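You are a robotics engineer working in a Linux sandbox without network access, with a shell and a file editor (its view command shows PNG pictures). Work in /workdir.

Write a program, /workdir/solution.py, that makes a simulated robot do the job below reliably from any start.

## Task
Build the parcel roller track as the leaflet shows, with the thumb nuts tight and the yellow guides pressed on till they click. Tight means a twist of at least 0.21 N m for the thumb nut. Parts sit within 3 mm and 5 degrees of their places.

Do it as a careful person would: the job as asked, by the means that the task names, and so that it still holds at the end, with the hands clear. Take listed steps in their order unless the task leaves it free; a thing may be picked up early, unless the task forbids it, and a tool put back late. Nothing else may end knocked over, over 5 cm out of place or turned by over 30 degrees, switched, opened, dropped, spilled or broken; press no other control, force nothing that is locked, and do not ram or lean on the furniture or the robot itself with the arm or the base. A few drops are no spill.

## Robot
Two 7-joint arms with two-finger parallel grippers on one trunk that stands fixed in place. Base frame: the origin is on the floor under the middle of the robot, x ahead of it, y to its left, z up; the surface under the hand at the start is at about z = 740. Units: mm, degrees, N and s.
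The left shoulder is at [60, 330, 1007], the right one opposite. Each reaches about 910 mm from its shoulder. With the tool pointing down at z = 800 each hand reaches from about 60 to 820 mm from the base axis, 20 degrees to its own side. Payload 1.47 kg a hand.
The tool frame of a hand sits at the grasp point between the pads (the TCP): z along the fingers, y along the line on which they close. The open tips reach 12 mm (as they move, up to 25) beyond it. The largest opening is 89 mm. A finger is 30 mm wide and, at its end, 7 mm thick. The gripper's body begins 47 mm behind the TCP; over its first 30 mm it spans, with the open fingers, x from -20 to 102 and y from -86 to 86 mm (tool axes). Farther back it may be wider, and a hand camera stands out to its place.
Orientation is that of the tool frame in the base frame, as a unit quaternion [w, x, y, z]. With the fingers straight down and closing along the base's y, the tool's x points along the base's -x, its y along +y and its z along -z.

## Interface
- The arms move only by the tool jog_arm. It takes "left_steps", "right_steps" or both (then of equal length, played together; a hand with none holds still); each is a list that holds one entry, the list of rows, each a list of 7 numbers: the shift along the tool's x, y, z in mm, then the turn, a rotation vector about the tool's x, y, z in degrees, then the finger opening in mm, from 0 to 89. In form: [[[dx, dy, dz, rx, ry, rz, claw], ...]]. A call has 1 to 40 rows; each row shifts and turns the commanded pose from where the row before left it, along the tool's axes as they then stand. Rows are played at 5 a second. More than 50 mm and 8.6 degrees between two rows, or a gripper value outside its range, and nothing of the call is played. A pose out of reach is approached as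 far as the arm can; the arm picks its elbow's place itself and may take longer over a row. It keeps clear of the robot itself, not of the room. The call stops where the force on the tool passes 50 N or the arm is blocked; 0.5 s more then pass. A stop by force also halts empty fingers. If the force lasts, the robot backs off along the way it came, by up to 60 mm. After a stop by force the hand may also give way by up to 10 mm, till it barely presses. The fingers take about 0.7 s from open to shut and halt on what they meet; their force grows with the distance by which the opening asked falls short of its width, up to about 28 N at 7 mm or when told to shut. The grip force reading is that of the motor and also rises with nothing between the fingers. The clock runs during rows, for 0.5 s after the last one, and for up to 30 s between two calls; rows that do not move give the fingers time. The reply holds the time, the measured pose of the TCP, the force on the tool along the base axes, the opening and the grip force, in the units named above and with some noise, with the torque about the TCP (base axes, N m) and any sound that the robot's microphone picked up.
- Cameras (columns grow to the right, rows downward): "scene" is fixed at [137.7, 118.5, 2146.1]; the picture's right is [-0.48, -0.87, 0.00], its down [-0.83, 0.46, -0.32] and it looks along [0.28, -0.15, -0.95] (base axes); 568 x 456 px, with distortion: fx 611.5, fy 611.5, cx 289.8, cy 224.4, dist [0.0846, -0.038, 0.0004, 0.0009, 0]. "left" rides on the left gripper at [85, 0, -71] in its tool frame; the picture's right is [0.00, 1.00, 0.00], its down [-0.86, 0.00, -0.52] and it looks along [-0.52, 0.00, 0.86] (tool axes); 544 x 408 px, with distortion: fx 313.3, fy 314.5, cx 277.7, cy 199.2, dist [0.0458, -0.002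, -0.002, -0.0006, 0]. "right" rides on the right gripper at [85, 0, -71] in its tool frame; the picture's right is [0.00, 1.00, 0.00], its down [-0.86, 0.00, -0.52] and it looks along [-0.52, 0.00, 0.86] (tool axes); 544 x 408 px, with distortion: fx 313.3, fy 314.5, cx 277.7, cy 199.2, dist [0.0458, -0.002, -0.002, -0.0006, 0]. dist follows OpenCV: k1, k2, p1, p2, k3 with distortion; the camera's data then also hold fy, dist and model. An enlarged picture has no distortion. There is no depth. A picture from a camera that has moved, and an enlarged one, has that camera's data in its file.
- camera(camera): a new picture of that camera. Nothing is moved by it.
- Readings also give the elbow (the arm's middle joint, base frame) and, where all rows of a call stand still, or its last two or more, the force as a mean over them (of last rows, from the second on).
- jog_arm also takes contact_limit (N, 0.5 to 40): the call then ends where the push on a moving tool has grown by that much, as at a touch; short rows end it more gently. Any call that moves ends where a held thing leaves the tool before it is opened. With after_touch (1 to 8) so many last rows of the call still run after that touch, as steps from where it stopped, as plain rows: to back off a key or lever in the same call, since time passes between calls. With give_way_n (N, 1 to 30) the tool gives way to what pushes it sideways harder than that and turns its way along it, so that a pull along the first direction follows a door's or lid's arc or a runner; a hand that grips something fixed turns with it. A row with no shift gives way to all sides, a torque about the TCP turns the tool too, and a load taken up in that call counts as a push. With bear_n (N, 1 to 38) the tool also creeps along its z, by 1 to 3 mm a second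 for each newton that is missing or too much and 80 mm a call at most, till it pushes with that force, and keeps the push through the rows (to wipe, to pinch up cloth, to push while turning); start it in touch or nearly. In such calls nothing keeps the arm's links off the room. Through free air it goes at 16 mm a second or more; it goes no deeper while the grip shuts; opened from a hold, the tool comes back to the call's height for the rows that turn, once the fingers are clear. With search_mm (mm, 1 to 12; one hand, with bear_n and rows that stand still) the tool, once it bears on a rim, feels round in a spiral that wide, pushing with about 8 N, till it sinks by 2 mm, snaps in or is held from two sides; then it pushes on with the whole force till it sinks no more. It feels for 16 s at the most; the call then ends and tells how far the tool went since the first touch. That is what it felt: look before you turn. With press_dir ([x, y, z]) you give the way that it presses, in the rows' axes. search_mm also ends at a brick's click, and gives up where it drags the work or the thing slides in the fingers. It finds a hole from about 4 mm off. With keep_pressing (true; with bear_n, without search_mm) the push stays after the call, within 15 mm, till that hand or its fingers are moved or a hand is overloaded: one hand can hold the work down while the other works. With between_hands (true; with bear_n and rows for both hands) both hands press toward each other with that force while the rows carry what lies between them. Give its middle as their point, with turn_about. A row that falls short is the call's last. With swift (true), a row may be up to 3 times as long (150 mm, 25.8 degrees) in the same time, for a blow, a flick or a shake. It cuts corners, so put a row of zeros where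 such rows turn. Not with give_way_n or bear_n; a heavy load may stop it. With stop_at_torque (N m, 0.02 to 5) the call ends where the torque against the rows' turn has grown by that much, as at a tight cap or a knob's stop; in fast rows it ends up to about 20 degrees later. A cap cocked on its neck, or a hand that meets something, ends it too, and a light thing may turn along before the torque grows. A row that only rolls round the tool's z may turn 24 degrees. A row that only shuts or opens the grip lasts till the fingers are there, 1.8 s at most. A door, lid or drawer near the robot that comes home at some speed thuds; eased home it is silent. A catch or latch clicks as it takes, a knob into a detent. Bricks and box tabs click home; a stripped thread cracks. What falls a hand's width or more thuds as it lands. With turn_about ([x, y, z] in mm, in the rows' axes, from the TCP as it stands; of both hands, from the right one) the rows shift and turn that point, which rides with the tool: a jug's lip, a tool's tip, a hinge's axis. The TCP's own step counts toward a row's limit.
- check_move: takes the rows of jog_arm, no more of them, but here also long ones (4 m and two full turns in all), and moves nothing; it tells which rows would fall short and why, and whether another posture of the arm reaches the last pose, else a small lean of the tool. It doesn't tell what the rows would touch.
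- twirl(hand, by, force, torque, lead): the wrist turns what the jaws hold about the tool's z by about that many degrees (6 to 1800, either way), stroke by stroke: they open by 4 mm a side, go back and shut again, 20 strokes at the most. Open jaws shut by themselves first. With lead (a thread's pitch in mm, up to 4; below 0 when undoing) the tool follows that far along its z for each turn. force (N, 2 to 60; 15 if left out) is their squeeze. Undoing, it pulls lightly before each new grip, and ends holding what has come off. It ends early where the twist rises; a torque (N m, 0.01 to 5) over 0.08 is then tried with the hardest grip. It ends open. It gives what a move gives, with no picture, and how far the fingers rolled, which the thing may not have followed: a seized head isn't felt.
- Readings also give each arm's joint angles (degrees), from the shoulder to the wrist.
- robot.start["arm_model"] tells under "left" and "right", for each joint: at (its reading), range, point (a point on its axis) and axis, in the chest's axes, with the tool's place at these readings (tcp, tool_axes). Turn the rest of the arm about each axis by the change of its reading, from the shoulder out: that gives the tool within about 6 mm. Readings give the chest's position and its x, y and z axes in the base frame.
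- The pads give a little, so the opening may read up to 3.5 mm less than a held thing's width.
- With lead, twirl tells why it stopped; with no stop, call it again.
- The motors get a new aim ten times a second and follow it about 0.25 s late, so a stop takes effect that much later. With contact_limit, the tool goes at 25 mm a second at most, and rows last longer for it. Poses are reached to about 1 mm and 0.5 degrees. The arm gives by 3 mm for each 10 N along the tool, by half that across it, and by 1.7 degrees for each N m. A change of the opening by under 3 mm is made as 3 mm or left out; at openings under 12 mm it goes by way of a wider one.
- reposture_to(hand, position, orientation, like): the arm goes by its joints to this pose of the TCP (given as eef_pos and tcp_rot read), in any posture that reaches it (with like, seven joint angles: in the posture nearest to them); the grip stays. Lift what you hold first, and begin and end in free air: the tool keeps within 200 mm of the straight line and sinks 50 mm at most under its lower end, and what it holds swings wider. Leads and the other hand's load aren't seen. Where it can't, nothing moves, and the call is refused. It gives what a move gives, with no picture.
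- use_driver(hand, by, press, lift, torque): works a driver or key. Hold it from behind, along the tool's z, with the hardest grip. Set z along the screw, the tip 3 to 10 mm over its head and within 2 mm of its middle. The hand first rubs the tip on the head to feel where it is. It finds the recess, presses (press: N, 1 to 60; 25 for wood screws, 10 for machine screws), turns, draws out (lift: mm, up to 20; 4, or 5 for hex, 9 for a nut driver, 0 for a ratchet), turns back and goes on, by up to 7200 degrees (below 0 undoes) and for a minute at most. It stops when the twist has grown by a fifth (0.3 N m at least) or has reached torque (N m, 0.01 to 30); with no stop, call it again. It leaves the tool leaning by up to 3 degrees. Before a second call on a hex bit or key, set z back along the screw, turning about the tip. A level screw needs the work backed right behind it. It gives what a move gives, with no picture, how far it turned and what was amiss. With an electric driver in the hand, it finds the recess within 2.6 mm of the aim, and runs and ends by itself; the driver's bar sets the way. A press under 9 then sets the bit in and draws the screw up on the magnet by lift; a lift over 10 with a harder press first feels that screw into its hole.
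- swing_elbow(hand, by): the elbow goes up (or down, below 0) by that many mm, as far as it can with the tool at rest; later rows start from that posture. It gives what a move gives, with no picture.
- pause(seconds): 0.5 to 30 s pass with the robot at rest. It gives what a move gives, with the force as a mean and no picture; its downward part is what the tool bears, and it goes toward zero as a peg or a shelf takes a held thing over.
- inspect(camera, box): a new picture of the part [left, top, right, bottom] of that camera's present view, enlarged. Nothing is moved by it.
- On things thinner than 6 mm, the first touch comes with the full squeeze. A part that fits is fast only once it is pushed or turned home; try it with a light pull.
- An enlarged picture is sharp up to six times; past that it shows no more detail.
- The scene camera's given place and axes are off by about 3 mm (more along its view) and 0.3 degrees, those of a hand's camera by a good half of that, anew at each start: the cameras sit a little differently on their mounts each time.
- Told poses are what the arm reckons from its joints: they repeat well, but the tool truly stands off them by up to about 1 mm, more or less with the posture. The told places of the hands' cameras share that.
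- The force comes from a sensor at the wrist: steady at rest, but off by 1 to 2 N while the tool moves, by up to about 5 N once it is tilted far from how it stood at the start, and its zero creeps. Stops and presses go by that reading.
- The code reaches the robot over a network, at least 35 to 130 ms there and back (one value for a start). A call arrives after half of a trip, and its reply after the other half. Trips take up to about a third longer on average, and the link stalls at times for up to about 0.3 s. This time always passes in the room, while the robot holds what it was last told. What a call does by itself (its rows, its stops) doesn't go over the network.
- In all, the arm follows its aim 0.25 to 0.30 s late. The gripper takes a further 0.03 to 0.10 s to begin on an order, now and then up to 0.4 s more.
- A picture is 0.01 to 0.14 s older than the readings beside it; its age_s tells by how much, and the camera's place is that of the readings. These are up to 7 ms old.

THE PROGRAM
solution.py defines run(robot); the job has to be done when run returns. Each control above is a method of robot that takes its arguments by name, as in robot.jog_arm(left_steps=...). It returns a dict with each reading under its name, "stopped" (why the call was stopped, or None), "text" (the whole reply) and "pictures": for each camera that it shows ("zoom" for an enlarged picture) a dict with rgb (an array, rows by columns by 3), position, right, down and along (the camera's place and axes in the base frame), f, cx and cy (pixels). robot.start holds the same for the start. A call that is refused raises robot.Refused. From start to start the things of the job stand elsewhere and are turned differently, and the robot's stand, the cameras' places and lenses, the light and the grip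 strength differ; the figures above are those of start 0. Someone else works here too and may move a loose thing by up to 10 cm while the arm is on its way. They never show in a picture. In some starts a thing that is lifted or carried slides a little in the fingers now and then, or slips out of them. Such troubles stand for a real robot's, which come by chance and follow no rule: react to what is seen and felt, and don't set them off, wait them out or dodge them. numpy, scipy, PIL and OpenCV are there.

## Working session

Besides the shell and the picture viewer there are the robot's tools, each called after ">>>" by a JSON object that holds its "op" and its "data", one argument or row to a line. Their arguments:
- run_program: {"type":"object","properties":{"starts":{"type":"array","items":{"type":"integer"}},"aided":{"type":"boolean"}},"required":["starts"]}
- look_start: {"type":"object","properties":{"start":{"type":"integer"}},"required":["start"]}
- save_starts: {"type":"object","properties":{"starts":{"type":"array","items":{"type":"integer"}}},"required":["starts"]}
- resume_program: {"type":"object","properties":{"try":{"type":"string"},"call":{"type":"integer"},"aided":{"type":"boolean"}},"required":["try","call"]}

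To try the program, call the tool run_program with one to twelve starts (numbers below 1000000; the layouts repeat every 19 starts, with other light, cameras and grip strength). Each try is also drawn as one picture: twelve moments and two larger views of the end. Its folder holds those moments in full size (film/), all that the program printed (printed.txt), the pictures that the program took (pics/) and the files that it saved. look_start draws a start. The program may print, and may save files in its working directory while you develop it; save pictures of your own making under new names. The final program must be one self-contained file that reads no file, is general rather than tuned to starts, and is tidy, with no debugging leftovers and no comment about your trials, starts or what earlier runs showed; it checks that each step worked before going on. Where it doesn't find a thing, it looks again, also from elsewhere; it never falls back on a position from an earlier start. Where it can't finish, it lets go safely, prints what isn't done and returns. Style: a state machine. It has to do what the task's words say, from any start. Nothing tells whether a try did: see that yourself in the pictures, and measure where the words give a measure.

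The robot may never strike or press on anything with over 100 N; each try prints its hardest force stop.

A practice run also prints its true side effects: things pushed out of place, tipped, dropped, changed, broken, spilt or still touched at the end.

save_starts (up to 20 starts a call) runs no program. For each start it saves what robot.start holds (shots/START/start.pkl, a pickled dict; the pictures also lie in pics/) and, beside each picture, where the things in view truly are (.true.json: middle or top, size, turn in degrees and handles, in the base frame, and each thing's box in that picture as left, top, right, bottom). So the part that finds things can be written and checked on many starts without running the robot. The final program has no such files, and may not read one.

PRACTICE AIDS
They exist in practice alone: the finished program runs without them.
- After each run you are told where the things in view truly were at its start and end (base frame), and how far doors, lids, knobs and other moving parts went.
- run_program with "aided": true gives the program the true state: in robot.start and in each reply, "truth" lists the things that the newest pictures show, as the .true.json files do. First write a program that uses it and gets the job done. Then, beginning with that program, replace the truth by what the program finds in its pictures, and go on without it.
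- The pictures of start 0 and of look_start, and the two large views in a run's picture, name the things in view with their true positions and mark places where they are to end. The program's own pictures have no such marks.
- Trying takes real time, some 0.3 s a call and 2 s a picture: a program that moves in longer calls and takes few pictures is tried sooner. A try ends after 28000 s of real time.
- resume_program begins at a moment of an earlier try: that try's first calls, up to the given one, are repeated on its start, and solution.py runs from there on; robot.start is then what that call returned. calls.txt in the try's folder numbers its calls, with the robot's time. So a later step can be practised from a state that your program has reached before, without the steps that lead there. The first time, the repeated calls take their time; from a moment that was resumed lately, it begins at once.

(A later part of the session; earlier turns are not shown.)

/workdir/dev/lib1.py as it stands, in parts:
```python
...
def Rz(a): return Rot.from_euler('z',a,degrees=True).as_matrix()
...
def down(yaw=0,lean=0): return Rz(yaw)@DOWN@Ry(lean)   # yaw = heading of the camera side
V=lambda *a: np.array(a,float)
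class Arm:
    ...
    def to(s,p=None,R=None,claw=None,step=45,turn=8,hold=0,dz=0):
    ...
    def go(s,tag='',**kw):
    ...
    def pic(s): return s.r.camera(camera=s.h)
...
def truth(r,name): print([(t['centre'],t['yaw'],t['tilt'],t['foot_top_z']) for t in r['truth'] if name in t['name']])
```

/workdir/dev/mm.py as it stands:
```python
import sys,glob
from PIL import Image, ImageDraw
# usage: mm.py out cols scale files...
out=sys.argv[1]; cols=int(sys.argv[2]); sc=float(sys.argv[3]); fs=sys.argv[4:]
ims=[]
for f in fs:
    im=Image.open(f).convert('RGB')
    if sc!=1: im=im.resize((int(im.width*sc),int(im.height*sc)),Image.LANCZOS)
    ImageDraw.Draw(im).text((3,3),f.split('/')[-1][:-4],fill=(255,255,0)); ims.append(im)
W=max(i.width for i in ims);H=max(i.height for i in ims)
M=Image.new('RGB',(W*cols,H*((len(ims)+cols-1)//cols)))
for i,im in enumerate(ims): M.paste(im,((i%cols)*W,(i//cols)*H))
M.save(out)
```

>>> {"op": "run_program", "data": {
  "starts": [7],
  "aided": true
}}

```text
start 7: the program ran to its end; ended at 67 s after 38 calls; force stops 0; side effects: track nut1 is still touched; picture: runs/010_start7/film.png
truly, at the start (base frame, mm): notched rail middle [585.0, -355.0, 766.0], turned 0.0 degrees; notched rail middle [585.0, -415.0, 766.0], turned 0.0 degrees; steel roller middle [673.0, 120.0, 761.0], turned -90.0 degrees; steel roller middle [497.0, 120.0, 761.0], turned -90.0 degrees; steel roller middle [673.0, 178.0, 761.0], turned -90.0 degrees; steel roller middle [497.0, 178.0, 761.0], turned -90.0 degrees; steel roller middle [673.0, 236.0, 761.0], turned -90.0 degrees; steel roller middle [497.0, 236.0, 761.0], turned -90.0 degrees; steel roller middle [673.0, 294.0, 761.0], turned -90.0 degrees; end stop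 middle [470.0, -260.0, 780.0], turned -90.0 degrees; side guide middle [585.0, -475.0, 759.0], turned 0.0 degrees; side guide middle [585.0, -527.0, 759.0], turned 0.0 degrees; thumb nut middle [511.0, 51.0, 767.0], turned -32.0 degrees; thumb nut middle [467.0, -109.0, 767.0], turned -141.0 degrees; thumb nut middle [450.0, -184.0, 767.0], turned 83.0 degrees; thumb nut middle [751.0, -177.0, 767.0], turned -174.0 degrees
truly, at the end (base frame, mm): notched rail middle [701.0, -120.0, 773.0], turned 90.0 degrees; notched rail middle [569.0, -119.0, 773.0], turned 90.0 degrees; steel roller middle [673.0, 120.0, 761.0], turned -90.0 degrees; steel roller middle [497.0, 120.0, 761.0], turned -90.0 degrees; steel roller middle [673.0, 178.0, 761.0], turned -90.0 degrees; steel roller middle [497.0, 178.0, 761.0], turned -90.0 degrees; steel roller middle [673.0, 236.0, 761.0], turned -90.0 degrees; steel roller middle [497.0, 236.0, 761.0], turned -90.0 degrees; steel roller middle [673.0, 294.0, 761.0], turned -90.0 degrees; end stop middle [470.0, -260.0, 780.0], turned -90.0 degrees; side guide middle [585.0, -475.0, 759.0], turned 0.0 degrees; side guide middle [585.0, -527.0, 759.0], turned 0.0 degrees; thumb nut middle [511.0, 51.0, 767.0], turned -32.0 degrees; thumb nut middle [569.0, -272.0, 786.0], turned -60.0 degrees; thumb nut middle [450.0, -184.0, 767.0], turned 83.0 degrees; thumb nut middle [751.0, -177.0, 767.0], turned -174.0 degrees
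. ] e [-0.3  0.1  0. ] [-0.08 -0.08 -0.32] F [-0.2, -0.2, -2.2] T [0.04, -0.03, 0.0] w 8.0 27.9 t 41.2 []
[([701.0, -120.0, 773.0], 90.0, 0, [756.0, 790.0]), ([569.0, -119.0, 799.0], 90.0, 0, [782.0, 816.0])]
place r [ 569.  -119.4  789.3] e [0.  0.6 9.3] [-0.08 -0.08 -0.16] F [0.0, -0.1, -2.1] T [0.04, -0.08, 0.05] w 8.0 27.9 t 45.2 ['stopped in row 16 (right hand): touch']
[([701.0, -120.0, 773.0], 90.0, 0, [756.0, 790.0]), ([569.0, -119.0, 773.0], 90.0, 0, [756.0, 790.0])]
off r [ 568.2 -119.6  859.2] e [-0.8  0.4 -0.1] [-0.08 -0.24 -0.16] F [-0.2, -0.5, -0.2] T [0.06, -0.02, -0.01] w 29.6 0.0 t 47.1 []
[([701.0, -120.0, 773.0], 90.0, 0, [756.0, 790.0]), ([569.0, -119.0, 773.0], 90.0, 0, [756.0, 790.0])]
 r [ 467.  -108.6  815.7] e [0.  0.4 0.7] [-0.11 -0.12  0.06] F [0.2, 0.0, 0.2] T [0.02, 0.02, -0.02] w 49.6 0.0 t 50.3 []
down r [ 467.  -108.7  792.6] e [0.  0.3 0.6] [-0.11 -0.12  0.18] F [0.0, -0.2, 0.2] T [0.03, 0.0, -0.01] w 49.6 0.0 t 52.1 []
grip r [ 466.9 -108.8  792.4] e [-0.1  0.2  0.4] [-0.11 -0.12  0.18] F [-0.2, -0.1, 0.1] T [0.0, -0.02, -0.01] w 30.8 27.8 t 54.1 []
lift r [ 466.8 -109.3  862.6] e [-0.2 -0.3  0.6] [-0.11 -0.12  0.18] F [-0.3, 0.1, -0.4] T [-0.01, -0.04, -0.01] w 30.8 28.0 t 56.9 []
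[([511.0, 51.0, 767.0], -32.0, 0, [749.0, 786.0]), ([467.0, -110.0, 838.0], -141.0, 0, [819.0, 856.0]), ([450.0, -184.0, 767.0], 83.0, 0, [749.0, 786.0]), ([751.0, -177.0, 767.0], -174.0, 0, [749.0, 786.0])]
over r [ 568.9 -272.   825.4] e [-0.1  0.   0.4] [ 0.08 -0.08 -0.16] F [0.0, -0.2, -0.1] T [0.02, -0.01, -0.01] w 30.8 27.7 t 61.1 []
[([511.0, 51.0, 767.0], -32.0, 0, [749.0, 786.0]), ([569.0, -273.0, 801.0], -60.0, 0, [782.0, 819.0]), ([450.0, -184.0, 767.0], 83.0, 0, [749.0, 786.0]), ([751.0, -177.0, 767.0], -174.0, 0, [749.0, 786.0])]
place r [ 568.8 -271.3  811. ] e [-0.2  0.7 11. ] [ 0.08 -0.08 -0.08] F [-1.0, 1.1, 0.4] T [0.06, -0.03, 0.01] w 30.8 28.0 t 65.0 ['stopped in row 16 (right hand): touch']
[([511.0, 51.0, 767.0], -32.0, 0, [749.0, 786.0]), ([569.0, -272.0, 786.0], -60.0, 0, [767.0, 804.0]), ([450.0, -184.0, 767.0], 83.0, 0, [749.0, 786.0]), ([751.0, -177.0, 767.0], -174.0, 0, [749.0, 786.0])]
bear r [ 568.8 -271.4  811. ] e [-0.2  0.6  0. ] [ 0.08 -0.08 -0.08] F [-2.9, 1.8, 5.7] T [0.06, 0.09, 0.0] w 30.8 27.7 t 66.6 []
[([511.0, 51.0, 767.0], -32.0, 0, [749.0, 786.0]), ([569.0, -272.0, 786.0], -60.0, 0, [767.0, 804.0]), ([450.0, -184.0, 767.0], 83.0, 0, [749.0, 786.0]), ([751.0, -177.0, 767.0], -174.0, 0, [749.0, 786.0])]
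```

```bash
cd /workdir; cut -c1-200 runs/010_start7/printed.txt | head -29|tail -25; tail -3 runs/010_start7/calls.txt;  python3 dev/mm.py view/a.png 5 0.6 $(ls runs/010_start7/pics/*.png | grep -v 000_)
```

```text
 r [ 584.7 -354.5  809.4] e [-0.3  0.5 -0.6] [0.   0.11 0.  ] F [-0.4, -0.2, 0.1] T [0.03, -0.05, 0.0] w 35.6 0.1 t 8.3 []
down r [ 585.2 -354.7  781.4] e [ 0.2  0.3 -0.6] [0.   0.11 0.11] F [0.0, -0.2, 0.0] T [0.04, -0.01, -0.01] w 35.6 0.1 t 10.2 []
grip r [ 585.3 -354.8  781.5] e [ 0.3  0.2 -0.5] [ 0.   -0.11  0.11] F [0.6, -0.3, 0.1] T [0.04, 0.24, 0.02] w 8.0 27.8 t 12.0 []
lift r [ 585.1 -355.4  861.7] e [ 0.1 -0.4 -0.3] [0.   0.11 0.11] F [0.1, -0.2, -2.3] T [0.03, 0.01, -0.01] w 8.0 27.6 t 14.7 []
[([585.0, -356.0, 846.0], 0.0, 0, [829.0, 864.0]), ([585.0, -415.0, 766.0], 0.0, 0, [749.0, 783.0])]
over r [ 701.  -119.8  814.5] e [ 0.   0.2 -0.5] [-0.08  0.08  0.16] F [0.0, -0.2, -2.2] T [0.03, 0.0, -0.02] w 8.0 28.1 t 19.9 []
[([701.0, -121.0, 799.0], 90.0, 0, [781.0, 816.0]), ([585.0, -415.0, 766.0], 0.0, 0, [749.0, 783.0])]
place r [ 700.9 -119.6  788.7] e [-0.1  0.4  8.7] [0.08 0.08 0.08] F [-0.1, -0.5, -1.7] T [0.16, -0.01, 0.01] w 8.0 27.5 t 24.0 ['stopped in row 17 (right hand): touch']
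[([701.0, -120.0, 773.0], 90.0, 0, [756.0, 790.0]), ([585.0, -415.0, 766.0], 0.0, 0, [749.0, 783.0])]
off r [ 700.6 -120.3  859.2] e [-0.4 -0.3  0.5] [ 0.08 -0.08  0.08] F [-0.2, -0.2, 0.3] T [0.03, -0.05, -0.01] w 29.6 0.0 t 26.1 []
[([701.0, -120.0, 773.0], 90.0, 0, [756.0, 790.0]), ([585.0, -415.0, 766.0], 0.0, 0, [749.0, 783.0])]
 r [ 584.6 -415.   810.1] e [-0.4  0.   0.1] [ 0.11  0.23 -0.11] F [-0.1, -0.4, -0.1] T [0.07, -0.01, -0.01] w 35.6 0.0 t 29.6 []
down r [ 584.2 -415.2  782.1] e [-0.8 -0.2  0.1] [ 0.11  0.23 -0.  ] F [0.1, -0.2, 0.3] T [0.03, 0.0, -0.01] w 35.6 0.0 t 31.5 []
grip r [ 584.3 -415.5  782.3] e [-0.7 -0.5  0.3] [ 0.11  0.11 -0.  ] F [0.3, 0.1, 2.1] T [0.01, 0.3, 0.02] w 8.0 27.4 t 33.3 []
lift r [ 584.9 -414.6  862. ] e [-0.1  0.4  0. ] [ 0.11  0.23 -0.  ] F [-0.2, -0.2, -2.3] T [0.04, -0.02, -0.02] w 8.0 27.8 t 36.0 []
[([701.0, -120.0, 773.0], 90.0, 0, [756.0, 790.0]), ([586.0, -415.0, 846.0], 0.0, 0, [829.0, 863.0])]
over r [ 568.7 -119.9  815. ] e [-0.3  0.1  0. ] [-0.08 -0.08 -0.32] F [-0.2, -0.2, -2.2] T [0.04, -0.03, 0.0] w 8.0 27.9 t 41.2 []
[([701.0, -120.0, 773.0], 90.0, 0, [756.0, 790.0]), ([569.0, -119.0, 799.0], 90.0, 0, [782.0, 816.0])]
place r [ 569.  -119.4  789.3] e [0.  0.6 9.3] [-0.08 -0.08 -0.16] F [0.0, -0.1, -2.1] T [0.04, -0.08, 0.05] w 8.0 27.9 t 45.2 ['stopped in row 16 (right hand): touch']
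[([701.0, -120.0, 773.0], 90.0, 0, [756.0, 790.0]), ([569.0, -119.0, 773.0], 90.0, 0, [756.0, 790.0])]
off r [ 568.2 -119.6  859.2] e [-0.8  0.4 -0.1] [-0.08 -0.24 -0.16] F [-0.2, -0.5, -0.2] T [0.06, -0.02, -0.01] w 29.6 0.0 t 47.1 []
[([701.0, -120.0, 773.0], 90.0, 0, [756.0, 790.0]), ([569.0, -119.0, 773.0], 90.0, 0, [756.0, 790.0])]
 r [ 467.  -108.6  815.7] e [0.  0.4 0.7] [-0.11 -0.12  0.06] F [0.2, 0.0, 0.2] T [0.02, 0.02, -0.02] w 49.6 0.0 t 50.3 []
down r [ 467.  -108.7  792.6] e [0.  0.3 0.6] [-0.11 -0.12  0.18] F [0.0, -0.2, 0.2] T [0.03, 0.0, -0.01] w 49.6 0.0 t 52.1 []
grip r [ 466.9 -108.8  792.4] e [-0.1  0.2  0.4] [-0.11 -0.12  0.18] F [-0.2, -0.1, 0.1] T [0.0, -0.02, -0.01] w 30.8 27.8 t 54.1 []
36 66.6 s jog_arm
37 66.7 s camera
38 66.8 s camera
```

View /workdir/view/a.png

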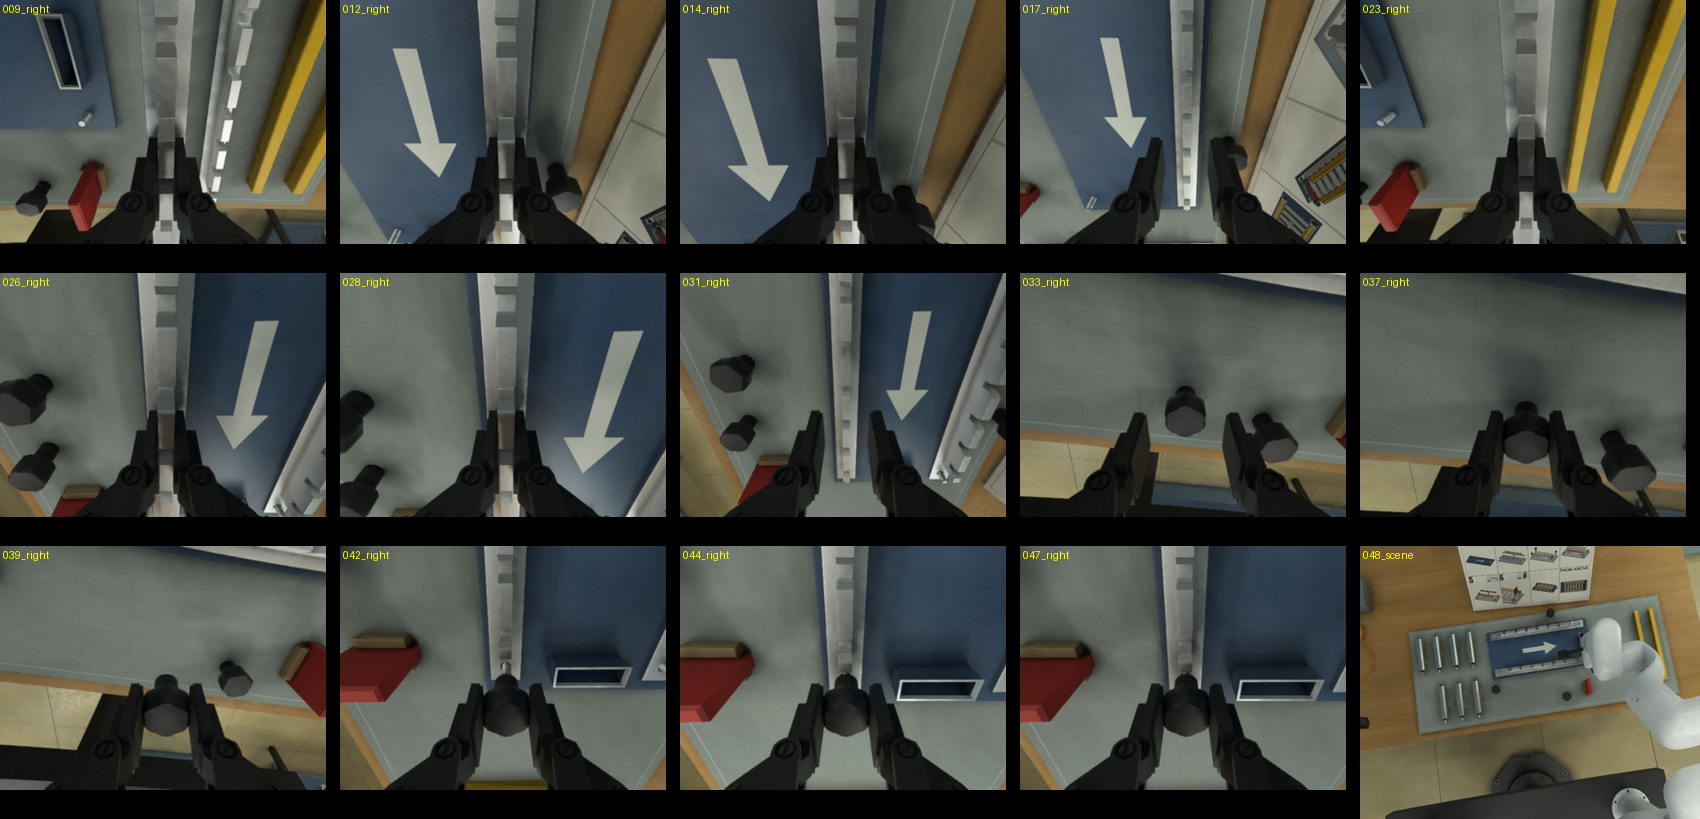

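```bash
cd /workdir; cat > dev/a2.py <<'EOF'
def run(robot):
    A=Arm(robot,'right'); A.p=V(569,-272,811); A.R=down(90); A.claw=0
    z=811
    A.to(claw=40).to(R=down(120),turn=20).go('first')
    for k in range(45):
        z=max(z-1.25/6,803)
        A.to(claw=0).to([569,-272,z],down(60),turn=20 if k<20 else 8,hold=2 if k%4==3 or k>25 else 0).go(f'k{k}',stop_at_torque=0.3)
        if k%4==3 or A.last['stopped']: print([(t['centre'],t['yaw'],t['foot_top_z']) for t in A.pic()['truth'] if 'nut' in t['name'] and t['centre'][1]<-250])
        if A.last['stopped']: break
        A.to(claw=40).to(R=down(120),turn=20); rows,A.rows=A.rows,[]; robot.jog_arm(right_steps=[rows])
    for i in range(12):
        A.to(R=Rz(-3)@A.R,hold=2).go('more')
    A.pic()
EOF
cat dev/lib1.py dev/a2.py > solution.py
```

```text
(no output)
```

>>> {"op": "resume_program", "data": {
  "try": "runs/010_start7",
  "call": 38,
  "aided": true
}}

```text
start 7: the program ran to its end; ended at 234 s after 97 calls; force stops 0; side effects: track nut1 is still touched; picture: runs/011_start7/film.png
truly, at the start (base frame, mm): notched rail middle [585.0, -355.0, 766.0], turned 0.0 degrees; notched rail middle [585.0, -415.0, 766.0], turned 0.0 degrees; steel roller middle [673.0, 120.0, 761.0], turned -90.0 degrees; steel roller middle [497.0, 120.0, 761.0], turned -90.0 degrees; steel roller middle [673.0, 178.0, 761.0], turned -90.0 degrees; steel roller middle [497.0, 178.0, 761.0], turned -90.0 degrees; steel roller middle [673.0, 236.0, 761.0], turned -90.0 degrees; steel roller middle [497.0, 236.0, 761.0], turned -90.0 degrees; steel roller middle [673.0, 294.0, 761.0], turned -90.0 degrees; end stop middle [470.0, -260.0, 780.0], turned -90.0 degrees; side guide middle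 [585.0, -475.0, 759.0], turned 0.0 degrees; side guide middle [585.0, -527.0, 759.0], turned 0.0 degrees; thumb nut middle [511.0, 51.0, 767.0], turned -32.0 degrees; thumb nut middle [467.0, -109.0, 767.0], turned -141.0 degrees; thumb nut middle [450.0, -184.0, 767.0], turned 83.0 degrees; thumb nut middle [751.0, -177.0, 767.0], turned -174.0 degrees
truly, at the end (base frame, mm): notched rail middle [701.0, -120.0, 773.0], turned 90.0 degrees; notched rail middle [569.0, -119.0, 773.0], turned 90.0 degrees; steel roller middle [673.0, 120.0, 761.0], turned -90.0 degrees; steel roller middle [497.0, 120.0, 761.0], turned -90.0 degrees; steel roller middle [673.0, 178.0, 761.0], turned -90.0 degrees; steel roller middle [497.0, 178.0, 761.0], turned -90.0 degrees; steel roller middle [673.0, 236.0, 761.0], turned -90.0 degrees; steel roller middle [497.0, 236.0, 761.0], turned -90.0 degrees; steel roller middle [673.0, 294.0, 761.0], turned -90.0 degrees; end stop middle [470.0, -260.0, 780.0], turned -90.0 degrees; side guide middle [585.0, -475.0, 759.0], turned 0.0 degrees; side guide middle [585.0, -527.0, 759.0], turned 0.0 degrees; thumb nut middle [511.0, 51.0, 767.0], turned -32.0 degrees; thumb nut middle [569.0, -272.0, 778.0], turned -90.0 degrees; thumb nut middle [450.0, -184.0, 767.0], turned 83.0 degrees; thumb nut middle [751.0, -177.0, 767.0], turned -174.0 degrees
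[-2.6, 0.5, 1.5] T [-0.01, -0.04, 0.04] w 30.8 28.0 t 195.3 []
[([569.0, -272.0, 779.0], 175.0, [761.0, 798.0])]
k32 r [ 568.1 -272.1  801.1] e [-0.9  -0.1  -3.02] [-0.1  -0.06  0.1 ] F [-3.1, 0.9, 1.2] T [-0.04, -0.07, 0.03] w 30.8 27.7 t 200.3 []
k33 r [ 568.2 -271.7  801.4] e [-0.8   0.3  -2.52] [-0.02  0.26  0.1 ] F [-0.2, 0.6, 0.1] T [-0.05, -0.02, -0.02] w 30.8 28.2 t 205.6 []
k34 r [ 568.1 -272.2  800.7] e [-0.9  -0.2  -3.01] [-0.06  0.1   0.  ] F [-2.9, 0.4, 1.1] T [-0.06, -0.07, 0.03] w 30.8 27.9 t 210.5 []
k35 r [ 568.2 -272.   800.9] e [-0.8  0.  -2.6] [0.14 0.21 0.  ] F [-3.0, 0.4, 1.4] T [-0.03, -0.07, 0.07] w 30.8 27.7 t 215.2 []
[([569.0, -272.0, 778.0], -66.0, [760.0, 797.0])]
k36 r [ 569.  -271.9  801. ] e [ 0.    0.1  -2.29] [ 0.    0.   46.83] F [0.7, 0.9, 0.3] T [-0.14, 0.14, -0.26] w 30.8 27.7 t 218.6 ['stopped in row 4 (right hand): the torque grew by the amount asked']
[([569.0, -272.0, 778.0], -79.0, [760.0, 797.0])]
more r [ 569.  -271.9  801. ] e [0. 0. 0.] [0.   0.   1.28] F [-1.4, 0.4, 0.8] T [0.03, -0.33, 0.33] w 30.8 27.4 t 220.0 []
more r [ 569.  -271.9  801. ] e [0. 0. 0.] [0.07 0.09 1.26] F [0.3, 0.5, 0.3] T [-0.07, -0.34, 0.37] w 30.8 27.6 t 221.2 []
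more r [ 568.9 -271.9  801. ] e [-0.1  0.   0. ] [0.08 0.09 1.25] F [1.2, -0.8, 0.3] T [-0.05, 0.31, 0.35] w 30.8 27.6 t 222.5 []
more r [ 568.9 -271.7  800.9] e [-0.1  0.2 -0.1] [0.08 0.08 1.49] F [0.0, 0.8, 0.4] T [-0.02, -0.29, 0.43] w 30.8 27.8 t 223.7 []
more r [ 568.9 -272.1  801. ] e [-0.1 -0.2  0. ] [0.08 0.24 1.25] F [1.7, 0.4, 0.5] T [-0.13, -0.14, 0.34] w 30.8 28.2 t 224.9 []
more r [ 568.9 -271.6  800.9] e [-0.1  0.3 -0.1] [0.25 0.24 1.49] F [0.4, 1.2, 0.4] T [-0.04, -0.37, 0.34] w 30.8 28.3 t 226.2 []
more r [ 568.7 -271.4  801. ] e [-0.3  0.5  0. ] [0.25 0.07 1.49] F [-0.3, 0.4, 0.1] T [-0.02, -0.31, 0.33] w 30.8 27.5 t 227.4 []
more r [ 568.6 -271.6  801. ] e [-0.4  0.3  0. ] [0.25 0.07 1.  ] F [-0.7, 1.7, 2.0] T [0.1, 0.17, 0.25] w 30.4 28.1 t 228.7 []
more r [ 568.6 -272.3  800.8] e [-0.4 -0.4 -0.2] [0.09 0.07 0.92] F [2.5, 0.2, 0.3] T [-0.07, 0.27, 0.13] w 30.4 27.9 t 229.9 []
more r [ 568.7 -271.8  800.8] e [-0.3  0.1 -0.2] [0.11 0.23 1.24] F [-2.0, 0.3, 2.3] T [0.1, 0.06, 0.24] w 30.0 28.3 t 231.2 []
more r [ 568.7 -271.8  800.8] e [-0.3  0.1 -0.2] [0.27 0.21 1.46] F [0.6, 0.3, 0.2] T [-0.03, -0.01, 0.29] w 30.0 28.1 t 232.4 []
more r [ 568.9 -271.4  800.8] e [-0.1  0.5 -0.2] [0.19 0.13 1.6 ] F [-0.5, 1.0, 0.3] T [-0.15, -0.09, 0.53] w 30.0 27.7 t 233.7 []
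```

```bash
cd /workdir; cut -c1-200 runs/011_start7/printed.txt | sed -e 's/r \[.*\] e \[[^]]*\]//' | head -50
```

```text
first  [ 0.04 -0.16  0.25] F [0.0, 0.0, 0.4] T [-0.01, -0.03, 0.01] w 39.6 0.0 t 68.7 []
k0  [0. 0. 0.] F [-0.7, 0.2, 0.3] T [0.01, -0.05, -0.02] w 30.8 27.5 t 70.4 []
k1  [-0.06  0.1  -0.25] F [0.1, 0.3, 0.4] T [0.04, -0.02, -0.01] w 30.8 27.6 t 74.0 []
k2  [-0.16  0.04 -0.1 ] F [-0.3, 0.2, 0.0] T [0.04, -0.01, -0.01] w 30.8 28.0 t 78.1 []
k3  [-0.21  0.14  0.1 ] F [-0.5, 0.4, 0.0] T [0.01, -0.02, -0.03] w 30.8 27.4 t 81.9 []
[([569.0, -272.0, 785.0], 59.0, [767.0, 804.0])]
k4  [-0.26 -0.02  0.  ] F [-1.3, 0.4, 2.5] T [0.01, -0.03, -0.01] w 30.8 27.0 t 85.5 []
k5  [ 0.02 -0.26  0.  ] F [0.4, 2.5, 0.0] T [0.02, -0.04, 0.03] w 30.8 28.1 t 89.1 []
k6  [-0.06  0.1   0.  ] F [-0.7, 0.5, 0.1] T [0.03, -0.03, -0.01] w 30.8 27.8 t 92.4 []
k7  [ 0.08  0.31 -0.1 ] F [-3.1, 0.1, 3.8] T [0.04, 0.01, 0.03] w 30.8 27.9 t 96.1 []
[([569.0, -272.0, 784.0], 179.0, [766.0, 803.0])]
k8  [ 0.11 -0.2   0.  ] F [-0.7, 0.1, 0.2] T [0.02, -0.01, 0.0] w 30.8 27.9 t 100.2 []
k9  [-0.1  -0.06 -0.25] F [-1.4, -0.5, 2.5] T [-0.02, -0.03, 0.03] w 30.8 28.3 t 103.5 []
k10  [-0.11  0.2  -0.1 ] F [-1.1, -0.2, 2.5] T [0.03, -0.01, 0.01] w 30.8 28.0 t 107.0 []
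k11  [ 0.    0.   -0.25] F [-2.9, 0.9, 1.3] T [-0.03, -0.07, 0.03] w 30.8 28.1 t 111.0 []
[([569.0, -272.0, 783.0], -63.0, [765.0, 802.0])]
k12  [ 0.04  0.16 -0.1 ] F [-0.8, 0.3, 0.7] T [0.02, 0.02, -0.03] w 30.8 28.1 t 114.4 []
k13  [-0.02  0.26  0.1 ] F [-2.3, 0.5, 1.1] T [0.02, -0.05, 0.04] w 30.8 28.0 t 117.7 []
k14  [ 0.06 -0.1  -0.25] F [-3.5, 0.2, 1.8] T [-0.01, -0.05, 0.02] w 30.8 27.8 t 121.2 []
k15  [0.26 0.02 0.  ] F [1.0, 3.2, 0.6] T [0.02, -0.05, 0.02] w 30.8 28.3 t 125.1 []
[([569.0, -272.0, 783.0], 57.0, [764.0, 801.0])]
k16  [-0.02  0.26 -0.16] F [-0.9, 0.4, 0.0] T [-0.01, -0.03, -0.03] w 30.8 27.9 t 128.5 []
k17  [-0.06  0.1  -0.16] F [-0.5, 0.7, 0.0] T [-0.01, -0.04, -0.03] w 30.8 28.5 t 132.0 []
k18  [-0.11  0.2  -0.1 ] F [-1.6, 0.5, 2.7] T [-0.01, -0.04, 0.04] w 30.8 28.4 t 135.3 []
k19  [-0.06  0.1  -0.25] F [-2.8, 0.3, 1.3] T [-0.01, -0.04, 0.03] w 30.8 27.5 t 139.2 []
[([569.0, -272.0, 782.0], 176.0, [763.0, 800.0])]
k20  [0.08 0.31 0.1 ] F [-2.2, 0.6, 0.4] T [-0.03, -0.01, 0.03] w 30.8 27.9 t 143.7 []
k21  [ 0.36  0.07 -0.1 ] F [-0.4, 0.5, 0.2] T [-0.01, -0.06, 0.03] w 30.8 27.5 t 148.0 []
k22  [ 0.1   0.06 -0.1 ] F [-0.2, 1.0, 0.0] T [-0.04, -0.04, 0.0] w 30.8 28.0 t 152.3 []
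k23  [-0.11  0.2   0.  ] F [-2.7, 0.7, 1.2] T [-0.01, -0.03, 0.02] w 30.8 27.8 t 157.0 []
[([569.0, -272.0, 781.0], -65.0, [762.0, 799.0])]
k24  [-0.06  0.1   0.  ] F [-2.7, 0.3, 1.0] T [-0.02, -0.07, 0.02] w 30.8 28.1 t 161.6 []
k25  [-0.06  0.1   0.1 ] F [-3.1, 0.5, 0.9] T [-0.07, -0.09, 0.04] w 30.8 28.1 t 166.1 []
k26  [-0.11  0.2   0.1 ] F [-0.8, 0.6, 0.3] T [-0.02, -0.07, -0.02] w 30.8 27.7 t 171.1 []
k27  [-0.26 -0.02  0.16] F [-0.5, 0.5, 0.0] T [0.0, -0.01, -0.04] w 30.8 28.3 t 176.0 []
[([569.0, -272.0, 780.0], 55.0, [762.0, 799.0])]
k28  [-0.06  0.1  -0.16] F [-2.9, 0.8, 1.2] T [-0.04, -0.07, 0.03] w 30.8 27.8 t 181.0 []
k29  [ 0.14  0.21 -0.1 ] F [-3.0, 0.3, 1.1] T [-0.02, -0.1, 0.03] w 30.8 27.8 t 185.9 []
k30  [-0.06  0.1   0.26] F [-2.8, 0.4, 1.2] T [-0.03, -0.07, 0.02] w 30.8 28.2 t 190.6 []
k31  [0.14 0.21 0.  ] F [-2.6, 0.5, 1.5] T [-0.01, -0.04, 0.04] w 30.8 28.0 t 195.3 []
[([569.0, -272.0, 779.0], 175.0, [761.0, 798.0])]
k32  [-0.1  -0.06  0.1 ] F [-3.1, 0.9, 1.2] T [-0.04, -0.07, 0.03] w 30.8 27.7 t 200.3 []
k33  [-0.02  0.26  0.1 ] F [-0.2, 0.6, 0.1] T [-0.05, -0.02, -0.02] w 30.8 28.2 t 205.6 []
k34  [-0.06  0.1   0.  ] F [-2.9, 0.4, 1.1] T [-0.06, -0.07, 0.03] w 30.8 27.9 t 210.5 []
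k35  [0.14 0.21 0.  ] F [-3.0, 0.4, 1.4] T [-0.03, -0.07, 0.07] w 30.8 27.7 t 215.2 []
[([569.0, -272.0, 778.0], -66.0, [760.0, 797.0])]
k36  [ 0.    0.   46.83] F [0.7, 0.9, 0.3] T [-0.14, 0.14, -0.26] w 30.8 27.7 t 218.6 ['stopped in row 4 (right hand): the torque grew by the amount asked
[([569.0, -272.0, 778.0], -79.0, [760.0, 797.0])]
more  [0.   0.   1.28] F [-1.4, 0.4, 0.8] T [0.03, -0.33, 0.33] w 30.8 27.4 t 220.0 []
more  [0.07 0.09 1.26] F [0.3, 0.5, 0.3] T [-0.07, -0.34, 0.37] w 30.8 27.6 t 221.2 []
```

```bash
cd /workdir; cat > dev/a3.py <<'EOF'
import time
def run(robot):
    t0=time.time()
    L=Arm(robot,'left'); A=Arm(robot,'right'); A.p=V(569,-272,808); A.R=down(90); A.claw=0
    A.to(claw=40).to(dz=80).to([500,-400,900],down(0)).go()
    for (rx,ry,ny) in ((497,120,-6),(497,178,-44),(673,120,-82)):
        R=down(0,15)
        L.to([rx,ry,860],R,claw=44).to([rx-4,ry,810]).go()
        L.to([rx-4,ry,778],step=5).go('down',contact_limit=5)
        L.to(claw=0,hold=2).go('grip')
        L.to(dz=20,step=5).to(dz=30,step=20,hold=2).go('lift'); L.pic()
        L.to([631,ny,830],R,step=30).to([631,ny,816],step=10,hold=2).go('over'); L.pic(); print(L.last['left_joint angles'])
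        L.to([631,ny,785],step=2).go('place',contact_limit=4); L.pic()
        L.to(claw=30,hold=1).to(dz=60).go('off'); print([(t['centre'],t['yaw'],t['tilt']) for t in L.pic()['truth'] if 'roller' in t['name'] and t['centre'][1]<50], time.time()-t0)
    L.to([450,400,950],down(0)).go()
    for (gy,sx) in ((-475,701),(-527,569)):
        A.to([585,gy,850],down(0),claw=36).to([585,gy,800]).go()
        A.to([585,gy,779],step=5).go('down',contact_limit=5)
        A.to(claw=0,hold=2).go('grip')
        A.to(dz=20,step=5).to(dz=60,step=20,hold=2).go('lift'); truth(A.pic(),'guide')
        A.to([sx,-120,860],down(90),step=30,turn=6).to([sx,-120,828],step=15,hold=2).go('over'); truth(A.pic(),'guide')
        A.to([sx,-120,800],step=1).go('place',contact_limit=3); truth(A.pic(),'guide')
        for f in (6,12,18,24,30):
            A.to(hold=5).go(f'bear{f}',bear_n=f); truth(robot.pause(seconds=0.5),'guide')
        A.to(claw=30,hold=2).to(dz=70).go('off'); truth(A.pic(),'guide'); print(time.time()-t0)
    A.to([470,-260,880],down(0),claw=40).to([470,-260,840]).go()
    A.to([470,-260,812],step=5).go('down',contact_limit=5)
    A.to(claw=0,hold=2).go('grip')
    A.to(dz=20,step=5).to(dz=50,step=20,hold=2).go('lift'); truth(A.pic(),'stop')
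    A.to([636,-272.5,882],step=30).to([636,-272.5,846],step=15,hold=2).go('over'); truth(A.pic(),'stop')
    A.to([636,-272.5,810],step=2).go('place',contact_limit=4); truth(A.pic(),'stop')
    for f in (6,12,18):
        A.to(hold=5).go(f'bear{f}',bear_n=f)
    truth(A.pic(),'stop')
    A.to(claw=30,hold=2).to(dz=70).go('off'); truth(A.pic(),'stop'); print(time.time()-t0)
    A.to([450,-450,950]).go()
    robot.inspect(camera='scene',box=[190,100,410,240])
EOF
cat dev/lib1.py dev/a3.py > solution.py
```

```text
(no output)
```

>>> {"op": "resume_program", "data": {
  "try": "runs/010_start7",
  "call": 38,
  "aided": true
}}

```text
start 7: the program ran to its end; ended at 216 s after 94 calls; force stops 0; side effects: none; picture: runs/012_start7/film.png
truly, at the start (base frame, mm): notched rail middle [585.0, -355.0, 766.0], turned 0.0 degrees; notched rail middle [585.0, -415.0, 766.0], turned 0.0 degrees; steel roller middle [673.0, 120.0, 761.0], turned -90.0 degrees; steel roller middle [497.0, 120.0, 761.0], turned -90.0 degrees; steel roller middle [673.0, 178.0, 761.0], turned -90.0 degrees; steel roller middle [497.0, 178.0, 761.0], turned -90.0 degrees; steel roller middle [673.0, 236.0, 761.0], turned -90.0 degrees; steel roller middle [497.0, 236.0, 761.0], turned -90.0 degrees; steel roller middle [673.0, 294.0, 761.0], turned -90.0 degrees; end stop middle [470.0, -260.0, 780.0], turned -90.0 degrees; side guide middle [585.0, -475.0, 759.0], turned 0.0 degrees; side guide middle [585.0, -527.0, 759.0], turned 0.0 degrees; thumb nut middle [511.0, 51.0, 767.0], turned -32.0 degrees; thumb nut middle [467.0, -109.0, 767.0], turned -141.0 degrees; thumb nut middle [450.0, -184.0, 767.0], turned 83.0 degrees; thumb nut middle [751.0,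 -177.0, 767.0], turned -174.0 degrees
truly, at the end (base frame, mm): notched rail middle [702.0, -119.0, 773.0], turned 90.0 degrees; notched rail middle [570.0, -120.0, 773.0], turned 90.0 degrees; steel roller middle [637.0, -81.0, 778.0], turned -89.0 degrees; steel roller middle [637.0, -5.0, 778.0], turned -90.0 degrees; steel roller middle [673.0, 178.0, 762.0], turned -90.0 degrees; steel roller middle [637.0, -43.0, 778.0], turned -89.0 degrees; steel roller middle [673.0, 236.0, 762.0], turned -90.0 degrees; steel roller middle [497.0, 236.0, 762.0], turned -90.0 degrees; steel roller middle [673.0, 294.0, 762.0], turned -90.0 degrees; end stop middle [636.0, -272.0, 787.0], turned -90.0 degrees; side guide middle [578.0, -399.0, 759.0], turned -9.0 degrees; side guide middle [570.0, -120.0, 796.0], turned 90.0 degrees; thumb nut middle [511.0, 52.0, 767.0], turned -32.0 degrees; thumb nut middle [569.0, -271.0, 786.0], turned -60.0 degrees; thumb nut middle [450.0, -184.0, 767.0], turned 83.0 degrees; thumb nut middle [751.0, -176.0, 767.0], turned -174.0 degrees
0.5  1.3 -0.9] [ 0.16 -0.32  0.16] F [-8.7, -3.9, 22.9] T [-0.04, 0.27, 0.01] w 13.6 27.9 t 184.4 ['heard: snap']
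[([578.0, -399.0, 759.0], -9.0, 0, [749.0, 770.0]), ([570.0, -120.0, 796.0], 90.0, 0, [785.0, 806.0])]
bear30 r [ 569.6 -118.6  810.6] e [ 0.6  1.4 -0.1] [ 0.16 -0.32  0.16] F [-12.0, -5.3, 28.7] T [-0.06, 0.34, 0.01] w 13.6 28.1 t 187.4 []
[([578.0, -399.0, 759.0], -9.0, 0, [749.0, 770.0]), ([570.0, -120.0, 796.0], 90.0, 0, [785.0, 806.0])]
off r [ 567.6 -120.3  863.1] e [ -1.4  -0.3 -17.5] [ 0.16 -0.32  0.16] F [0.0, 0.2, -0.3] T [-0.04, -0.01, 0.01] w 30.0 0.1 t 190.3 []
[([578.0, -399.0, 759.0], -9.0, 0, [749.0, 770.0]), ([570.0, -120.0, 796.0], 90.0, 0, [785.0, 806.0])]
257.01444482803345
 r [ 470.3 -260.5  822.5] e [  0.3  -0.5 -17.5] [0.11 0.   0.11] F [-0.1, 0.1, 0.1] T [-0.02, -0.02, -0.01] w 40.0 0.1 t 193.7 []
down r [ 470.3 -260.2  793.9] e [  0.3  -0.2 -18.1] [0.11 0.   0.23] F [-0.2, 0.3, 0.3] T [-0.05, -0.03, 0.0] w 40.0 0.1 t 195.5 []
grip r [ 470.1 -260.1  793.8] e [  0.1  -0.1 -18.2] [0.11 0.   0.23] F [-0.2, 0.4, 0.2] T [-0.01, -0.04, -0.01] w 12.0 28.0 t 197.2 []
lift r [ 469.4 -260.5  864.1] e [ -0.6  -0.5 -17.9] [0.11 0.   0.23] F [-0.2, 0.2, -0.2] T [-0.04, -0.03, 0.0] w 12.0 28.0 t 199.6 []
[([470.0, -261.0, 850.0], -90.0, 0, [819.0, 881.0])]
over r [ 636.2 -271.9  828.8] e [  0.2   0.6 -17.2] [ 0.11 -0.34  0.23] F [0.0, 0.2, -0.3] T [-0.03, -0.01, 0.01] w 12.0 28.0 t 202.6 []
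[([636.0, -273.0, 815.0], -90.0, 0, [784.0, 846.0])]
place r [ 636.1 -271.7  817.7] e [0.1 0.8 7.7] [ 0.11 -0.23  0.23] F [-0.5, 0.5, 0.2] T [-0.04, -0.01, 0.0] w 12.0 27.5 t 205.0 ['stopped in row 8 (right hand): touch']
[([636.0, -272.0, 804.0], -90.0, 0, [773.0, 835.0])]
bear6 r [ 636.  -271.5  817.5] e [ 0.   1.  -0.2] [ 0.11 -0.34  0.11] F [-3.6, 0.4, 5.2] T [-0.06, 0.04, -0.03] w 12.0 28.1 t 207.0 []
bear12 r [ 635.7 -271.4  816.9] e [-0.3  1.1 -0.6] [ 0.11 -0.34  0.11] F [-7.5, 0.0, 11.7] T [-0.06, 0.1, -0.07] w 12.0 27.9 t 208.9 []
bear18 r [ 635.5 -271.1  801.5] e [ -0.5   1.4 -15.4] [0.23 0.   0.23] F [-6.9, 1.7, 7.7] T [-0.02, 0.16, -0.02] w 12.0 28.1 t 210.7 []
[([636.0, -272.0, 787.0], -90.0, 0, [756.0, 818.0])]
off r [ 635.6 -272.   867.7] e [-0.4  0.5 -3.8] [ 0.23 -0.11  0.23] F [-0.2, 0.3, 0.6] T [-0.04, -0.05, 0.0] w 30.0 0.1 t 212.8 []
[([636.0, -272.0, 787.0], -90.0, 0, [756.0, 818.0])]
298.5601291656494
 r [ 451.  -449.5  945.4] e [ 1.   0.5 -4.6] [0.11 0.   0.23] F [-0.1, 0.3, 0.3] T [-0.05, -0.02, -0.01] w 30.0 0.0 t 215.6 []
```

```bash
cd /workdir; cut -c1-220 runs/012_start7/printed.txt | sed -e 's/ e \[[^]]*\] \[[^]]*\]//' | grep -v '^ [rl]' | head -62;  python3 dev/mm.py view/a.png 6 0.5 $(ls runs/012_start7/pics/*.png | grep -v 000_ | tail -24)
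```

```text
down l [493.4 120.5 777.9] F [-0.1, 0.0, 0.2] T [-0.01, 0.01, 0.0] w 44.0 0.1 t 75.5 []
grip l [493.5 119.9 778.3] F [-0.1, -2.6, 0.2] T [0.21, 0.0, 0.1] w 35.6 27.8 t 77.4 []
lift l [493.2 119.7 827.7] F [0.0, 0.0, -1.2] T [0.0, 0.01, 0.0] w 24.4 28.1 t 79.7 []
over l [631.   -5.6 815.4] F [-0.1, -0.1, -1.2] T [0.01, -0.02, 0.0] w 24.4 27.5 t 82.6 []
[31.4, 38.7, 1.0, 91.8, -14.0, 37.5, 42.5]
place l [631.7  -6.  800. ] F [-0.4, -0.2, 0.2] T [0.0, -0.06, 0.01] w 24.4 27.4 t 85.5 ['stopped in row 11 (left hand): touch']
off l [631.1  -5.9 859. ] F [-0.1, -0.5, -0.5] T [0.07, -0.01, 0.01] w 30.0 0.0 t 87.3 []
[([636.0, -5.0, 778.0], -90.0, 90)] 30.989798545837402
down l [493.3 178.4 778.7] F [0.1, -0.2, 0.1] T [0.02, 0.02, 0.0] w 44.0 0.1 t 91.7 []
grip l [493.  177.9 778.8] F [-0.7, -2.8, -0.1] T [0.03, -0.03, 0.04] w 35.2 27.6 t 93.3 []
lift l [492.9 178.7 828.6] F [0.0, 0.1, -1.5] T [-0.02, 0.0, -0.01] w 24.4 28.5 t 95.6 []
over l [631.5 -43.8 815.7] F [-0.2, 0.2, -1.2] T [-0.05, -0.03, -0.01] w 24.4 27.8 t 99.0 []
[33.6, 42.8, 2.0, 84.6, -15.0, 41.2, 45.4]
place l [632.  -43.8 798.8] F [-0.4, 0.0, -0.5] T [0.0, -0.07, 0.0] w 24.4 27.7 t 101.8 ['stopped in row 10 (left hand): touch']
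off l [632.1 -43.1 858.8] F [-0.4, -0.3, -0.4] T [0.02, -0.06, 0.0] w 30.0 0.2 t 103.6 []
[([636.0, -4.0, 778.0], -90.0, 90), ([636.0, -43.0, 778.0], -90.0, 90)] 59.24260663986206
down l [669.3 120.6 778.3] F [-0.2, -0.2, -0.1] T [0.01, -0.02, 0.01] w 44.0 0.2 t 107.6 []
grip l [669.  119.8 778.3] F [0.1, -1.4, 0.0] T [0.02, 0.02, -0.08] w 35.6 28.2 t 109.0 []
lift l [669.5 120.3 828.5] F [0.0, -0.1, -1.2] T [0.0, 0.01, 0.0] w 24.4 27.5 t 111.3 []
over l [631.5 -82.1 816.3] F [0.0, -0.2, -1.4] T [0.01, 0.01, 0.0] w 24.4 28.3 t 114.4 []
[37.3, 47.7, 1.0, 75.8, -13.8, 45.6, 46.7]
place l [631.2 -81.9 806.7] F [-0.2, 0.5, -1.4] T [-0.08, -0.02, -0.03] w 24.4 27.2 t 116.6 ['stopped in row 7 (left hand): touch']
off l [631.5 -82.  867. ] F [0.0, 0.2, 0.0] T [-0.04, 0.01, -0.02] w 30.0 0.0 t 118.6 []
[([636.0, -81.0, 778.0], -90.0, 90), ([636.0, -4.0, 778.0], -90.0, 90), ([636.0, -43.0, 778.0], -90.0, 90)] 86.60428857803345
down r [ 585.3 -475.   778.5] F [-0.1, 0.1, 0.3] T [-0.01, -0.02, 0.01] w 35.6 0.1 t 125.1 []
grip r [ 585.3 -475.   778.5] F [-0.2, 0.1, 0.3] T [0.0, -0.03, 0.0] w 0.0 23.2 t 126.7 []
lift r [ 585.4 -475.1  858.5] F [-0.4, 0.0, 0.1] T [0.0, -0.05, 0.0] w 0.0 22.6 t 129.2 []
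[([577.0, -399.0, 759.0], -9.0, 0, [749.0, 770.0]), ([585.0, -527.0, 759.0], 0.0, 0, [749.0, 770.0])]
over r [ 700.4 -119.2  828.4] F [-0.3, 0.1, 0.3] T [-0.02, -0.05, 0.01] w 0.0 22.7 t 133.9 []
[([577.0, -399.0, 759.0], -9.0, 0, [749.0, 770.0]), ([585.0, -527.0, 759.0], 0.0, 0, [749.0, 770.0])]
place r [ 700.4 -119.2  814.7] F [-0.3, 0.2, 0.8] T [-0.05, -0.02, 0.01] w 0.0 22.4 t 138.2 ['stopped in row 17 (right hand): touch']
[([577.0, -399.0, 759.0], -9.0, 0, [749.0, 770.0]), ([585.0, -527.0, 759.0], 0.0, 0, [749.0, 770.0])]
bear6 r [ 700.6 -119.1  814.7] F [-3.7, -1.0, 6.1] T [-0.09, 0.04, -0.01] w 0.0 22.4 t 140.2 []
[([577.0, -399.0, 759.0], -9.0, 0, [749.0, 770.0]), ([585.0, -527.0, 759.0], 0.0, 0, [749.0, 770.0])]
bear12 r [ 700.7 -119.1  814.6] F [-6.9, -2.1, 11.9] T [-0.12, 0.13, -0.03] w 0.0 21.9 t 143.1 []
[([577.0, -399.0, 759.0], -9.0, 0, [749.0, 770.0]), ([585.0, -527.0, 759.0], 0.0, 0, [749.0, 770.0])]
bear18 r [ 700.6 -119.1  814.6] F [-8.9, -3.4, 18.0] T [-0.16, 0.18, -0.02] w 0.0 21.9 t 146.1 []
[([578.0, -399.0, 759.0], -9.0, 0, [749.0, 770.0]), ([585.0, -526.0, 759.0], 0.0, 0, [749.0, 770.0])]
bear24 r [ 700.7 -119.   814.6] F [-13.2, -4.9, 25.0] T [-0.2, 0.26, -0.01] w 0.0 22.1 t 149.0 []
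[([578.0, -399.0, 759.0], -9.0, 0, [749.0, 770.0]), ([585.0, -526.0, 759.0], 0.0, 0, [749.0, 770.0])]
bear30 r [ 700.9 -119.   814.7] F [-15.7, -5.1, 30.2] T [-0.23, 0.36, 0.0] w 0.0 21.6 t 152.0 []
[([578.0, -399.0, 759.0], -9.0, 0, [749.0, 770.0]), ([585.0, -526.0, 759.0], 0.0, 0, [749.0, 770.0])]
off r [ 699.9 -119.1  862.5] F [-0.1, 0.3, 0.5] T [-0.04, -0.02, 0.01] w 30.0 0.0 t 155.3 []
[([578.0, -399.0, 759.0], -9.0, 0, [749.0, 770.0]), ([585.0, -526.0, 759.0], 0.0, 0, [749.0, 770.0])]
178.79645252227783
down r [ 585.6 -526.9  773.7] F [-0.6, -0.1, 0.7] T [0.02, 0.0, 0.01] w 36.0 0.1 t 160.1 ['stopped in row 3 (right hand): touch']
grip r [ 586.1 -527.   774.4] F [-1.0, 0.4, 1.3] T [-0.05, -0.24, 0.0] w 13.6 27.5 t 161.7 []
lift r [ 585.3 -526.5  854.1] F [-0.3, 0.4, -0.7] T [-0.05, -0.07, 0.0] w 13.6 28.3 t 164.1 []
[([578.0, -399.0, 759.0], -9.0, 0, [749.0, 770.0]), ([584.0, -527.0, 839.0], 0.0, 0, [828.0, 850.0])]
over r [ 568.3 -119.4  827.6] F [-0.5, 0.3, -0.3] T [-0.04, -0.07, 0.01] w 13.6 28.3 t 168.9 []
[([578.0, -399.0, 759.0], -9.0, 0, [749.0, 770.0]), ([568.0, -121.0, 813.0], 90.0, 0, [801.0, 824.0])]
place r [ 568.9 -119.5  811.9] F [-0.5, 0.4, 0.7] T [0.04, -0.07, -0.01] w 13.6 27.7 t 173.6 ['stopped in row 20 (right hand): touch']
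[([578.0, -399.0, 759.0], -9.0, 0, [749.0, 770.0]), ([569.0, -121.0, 797.0], 90.0, 0, [786.0, 808.0])]
bear6 r [ 569.  -119.1  811.7] F [-2.4, 0.1, 6.9] T [0.02, 0.03, -0.04] w 13.6 27.7 t 175.5 []
[([578.0, -399.0, 759.0], -9.0, 0, [749.0, 770.0]), ([569.0, -120.0, 797.0], 90.0, 0, [786.0, 807.0])]
bear12 r [ 569.1 -119.   811.7] F [-3.6, -1.1, 11.9] T [0.03, 0.1, -0.04] w 13.6 27.6 t 178.5 []
[([578.0, -399.0, 759.0], -9.0, 0, [749.0, 770.0]), ([569.0, -120.0, 797.0], 90.0, 0, [786.0, 807.0])]
bear18 r [ 569.1 -118.9  811.6] F [-6.4, -2.1, 17.3] T [-0.06, 0.17, -0.07] w 13.6 27.7 t 181.4 []
[([578.0, -399.0, 759.0], -9.0, 0, [749.0, 770.0]), ([569.0, -120.0, 797.0], 90.0, 0, [786.0, 807.0])]
bear24 r [ 569.5 -118.7  810.7] F [-8.7, -3.9, 22.9] T [-0.04, 0.27, 0.01] w 13.6 27.9 t 184.4 ['heard: snap']
[([578.0, -399.0, 759.0], -9.0, 0, [749.0, 770.0]), ([570.0, -120.0, 796.0], 90.0, 0, [785.0, 806.0])]
bear30 r [ 569.6 -118.6  810.6] F [-12.0, -5.3, 28.7] T [-0.06, 0.34, 0.01] w 13.6 28.1 t 187.4 []
```

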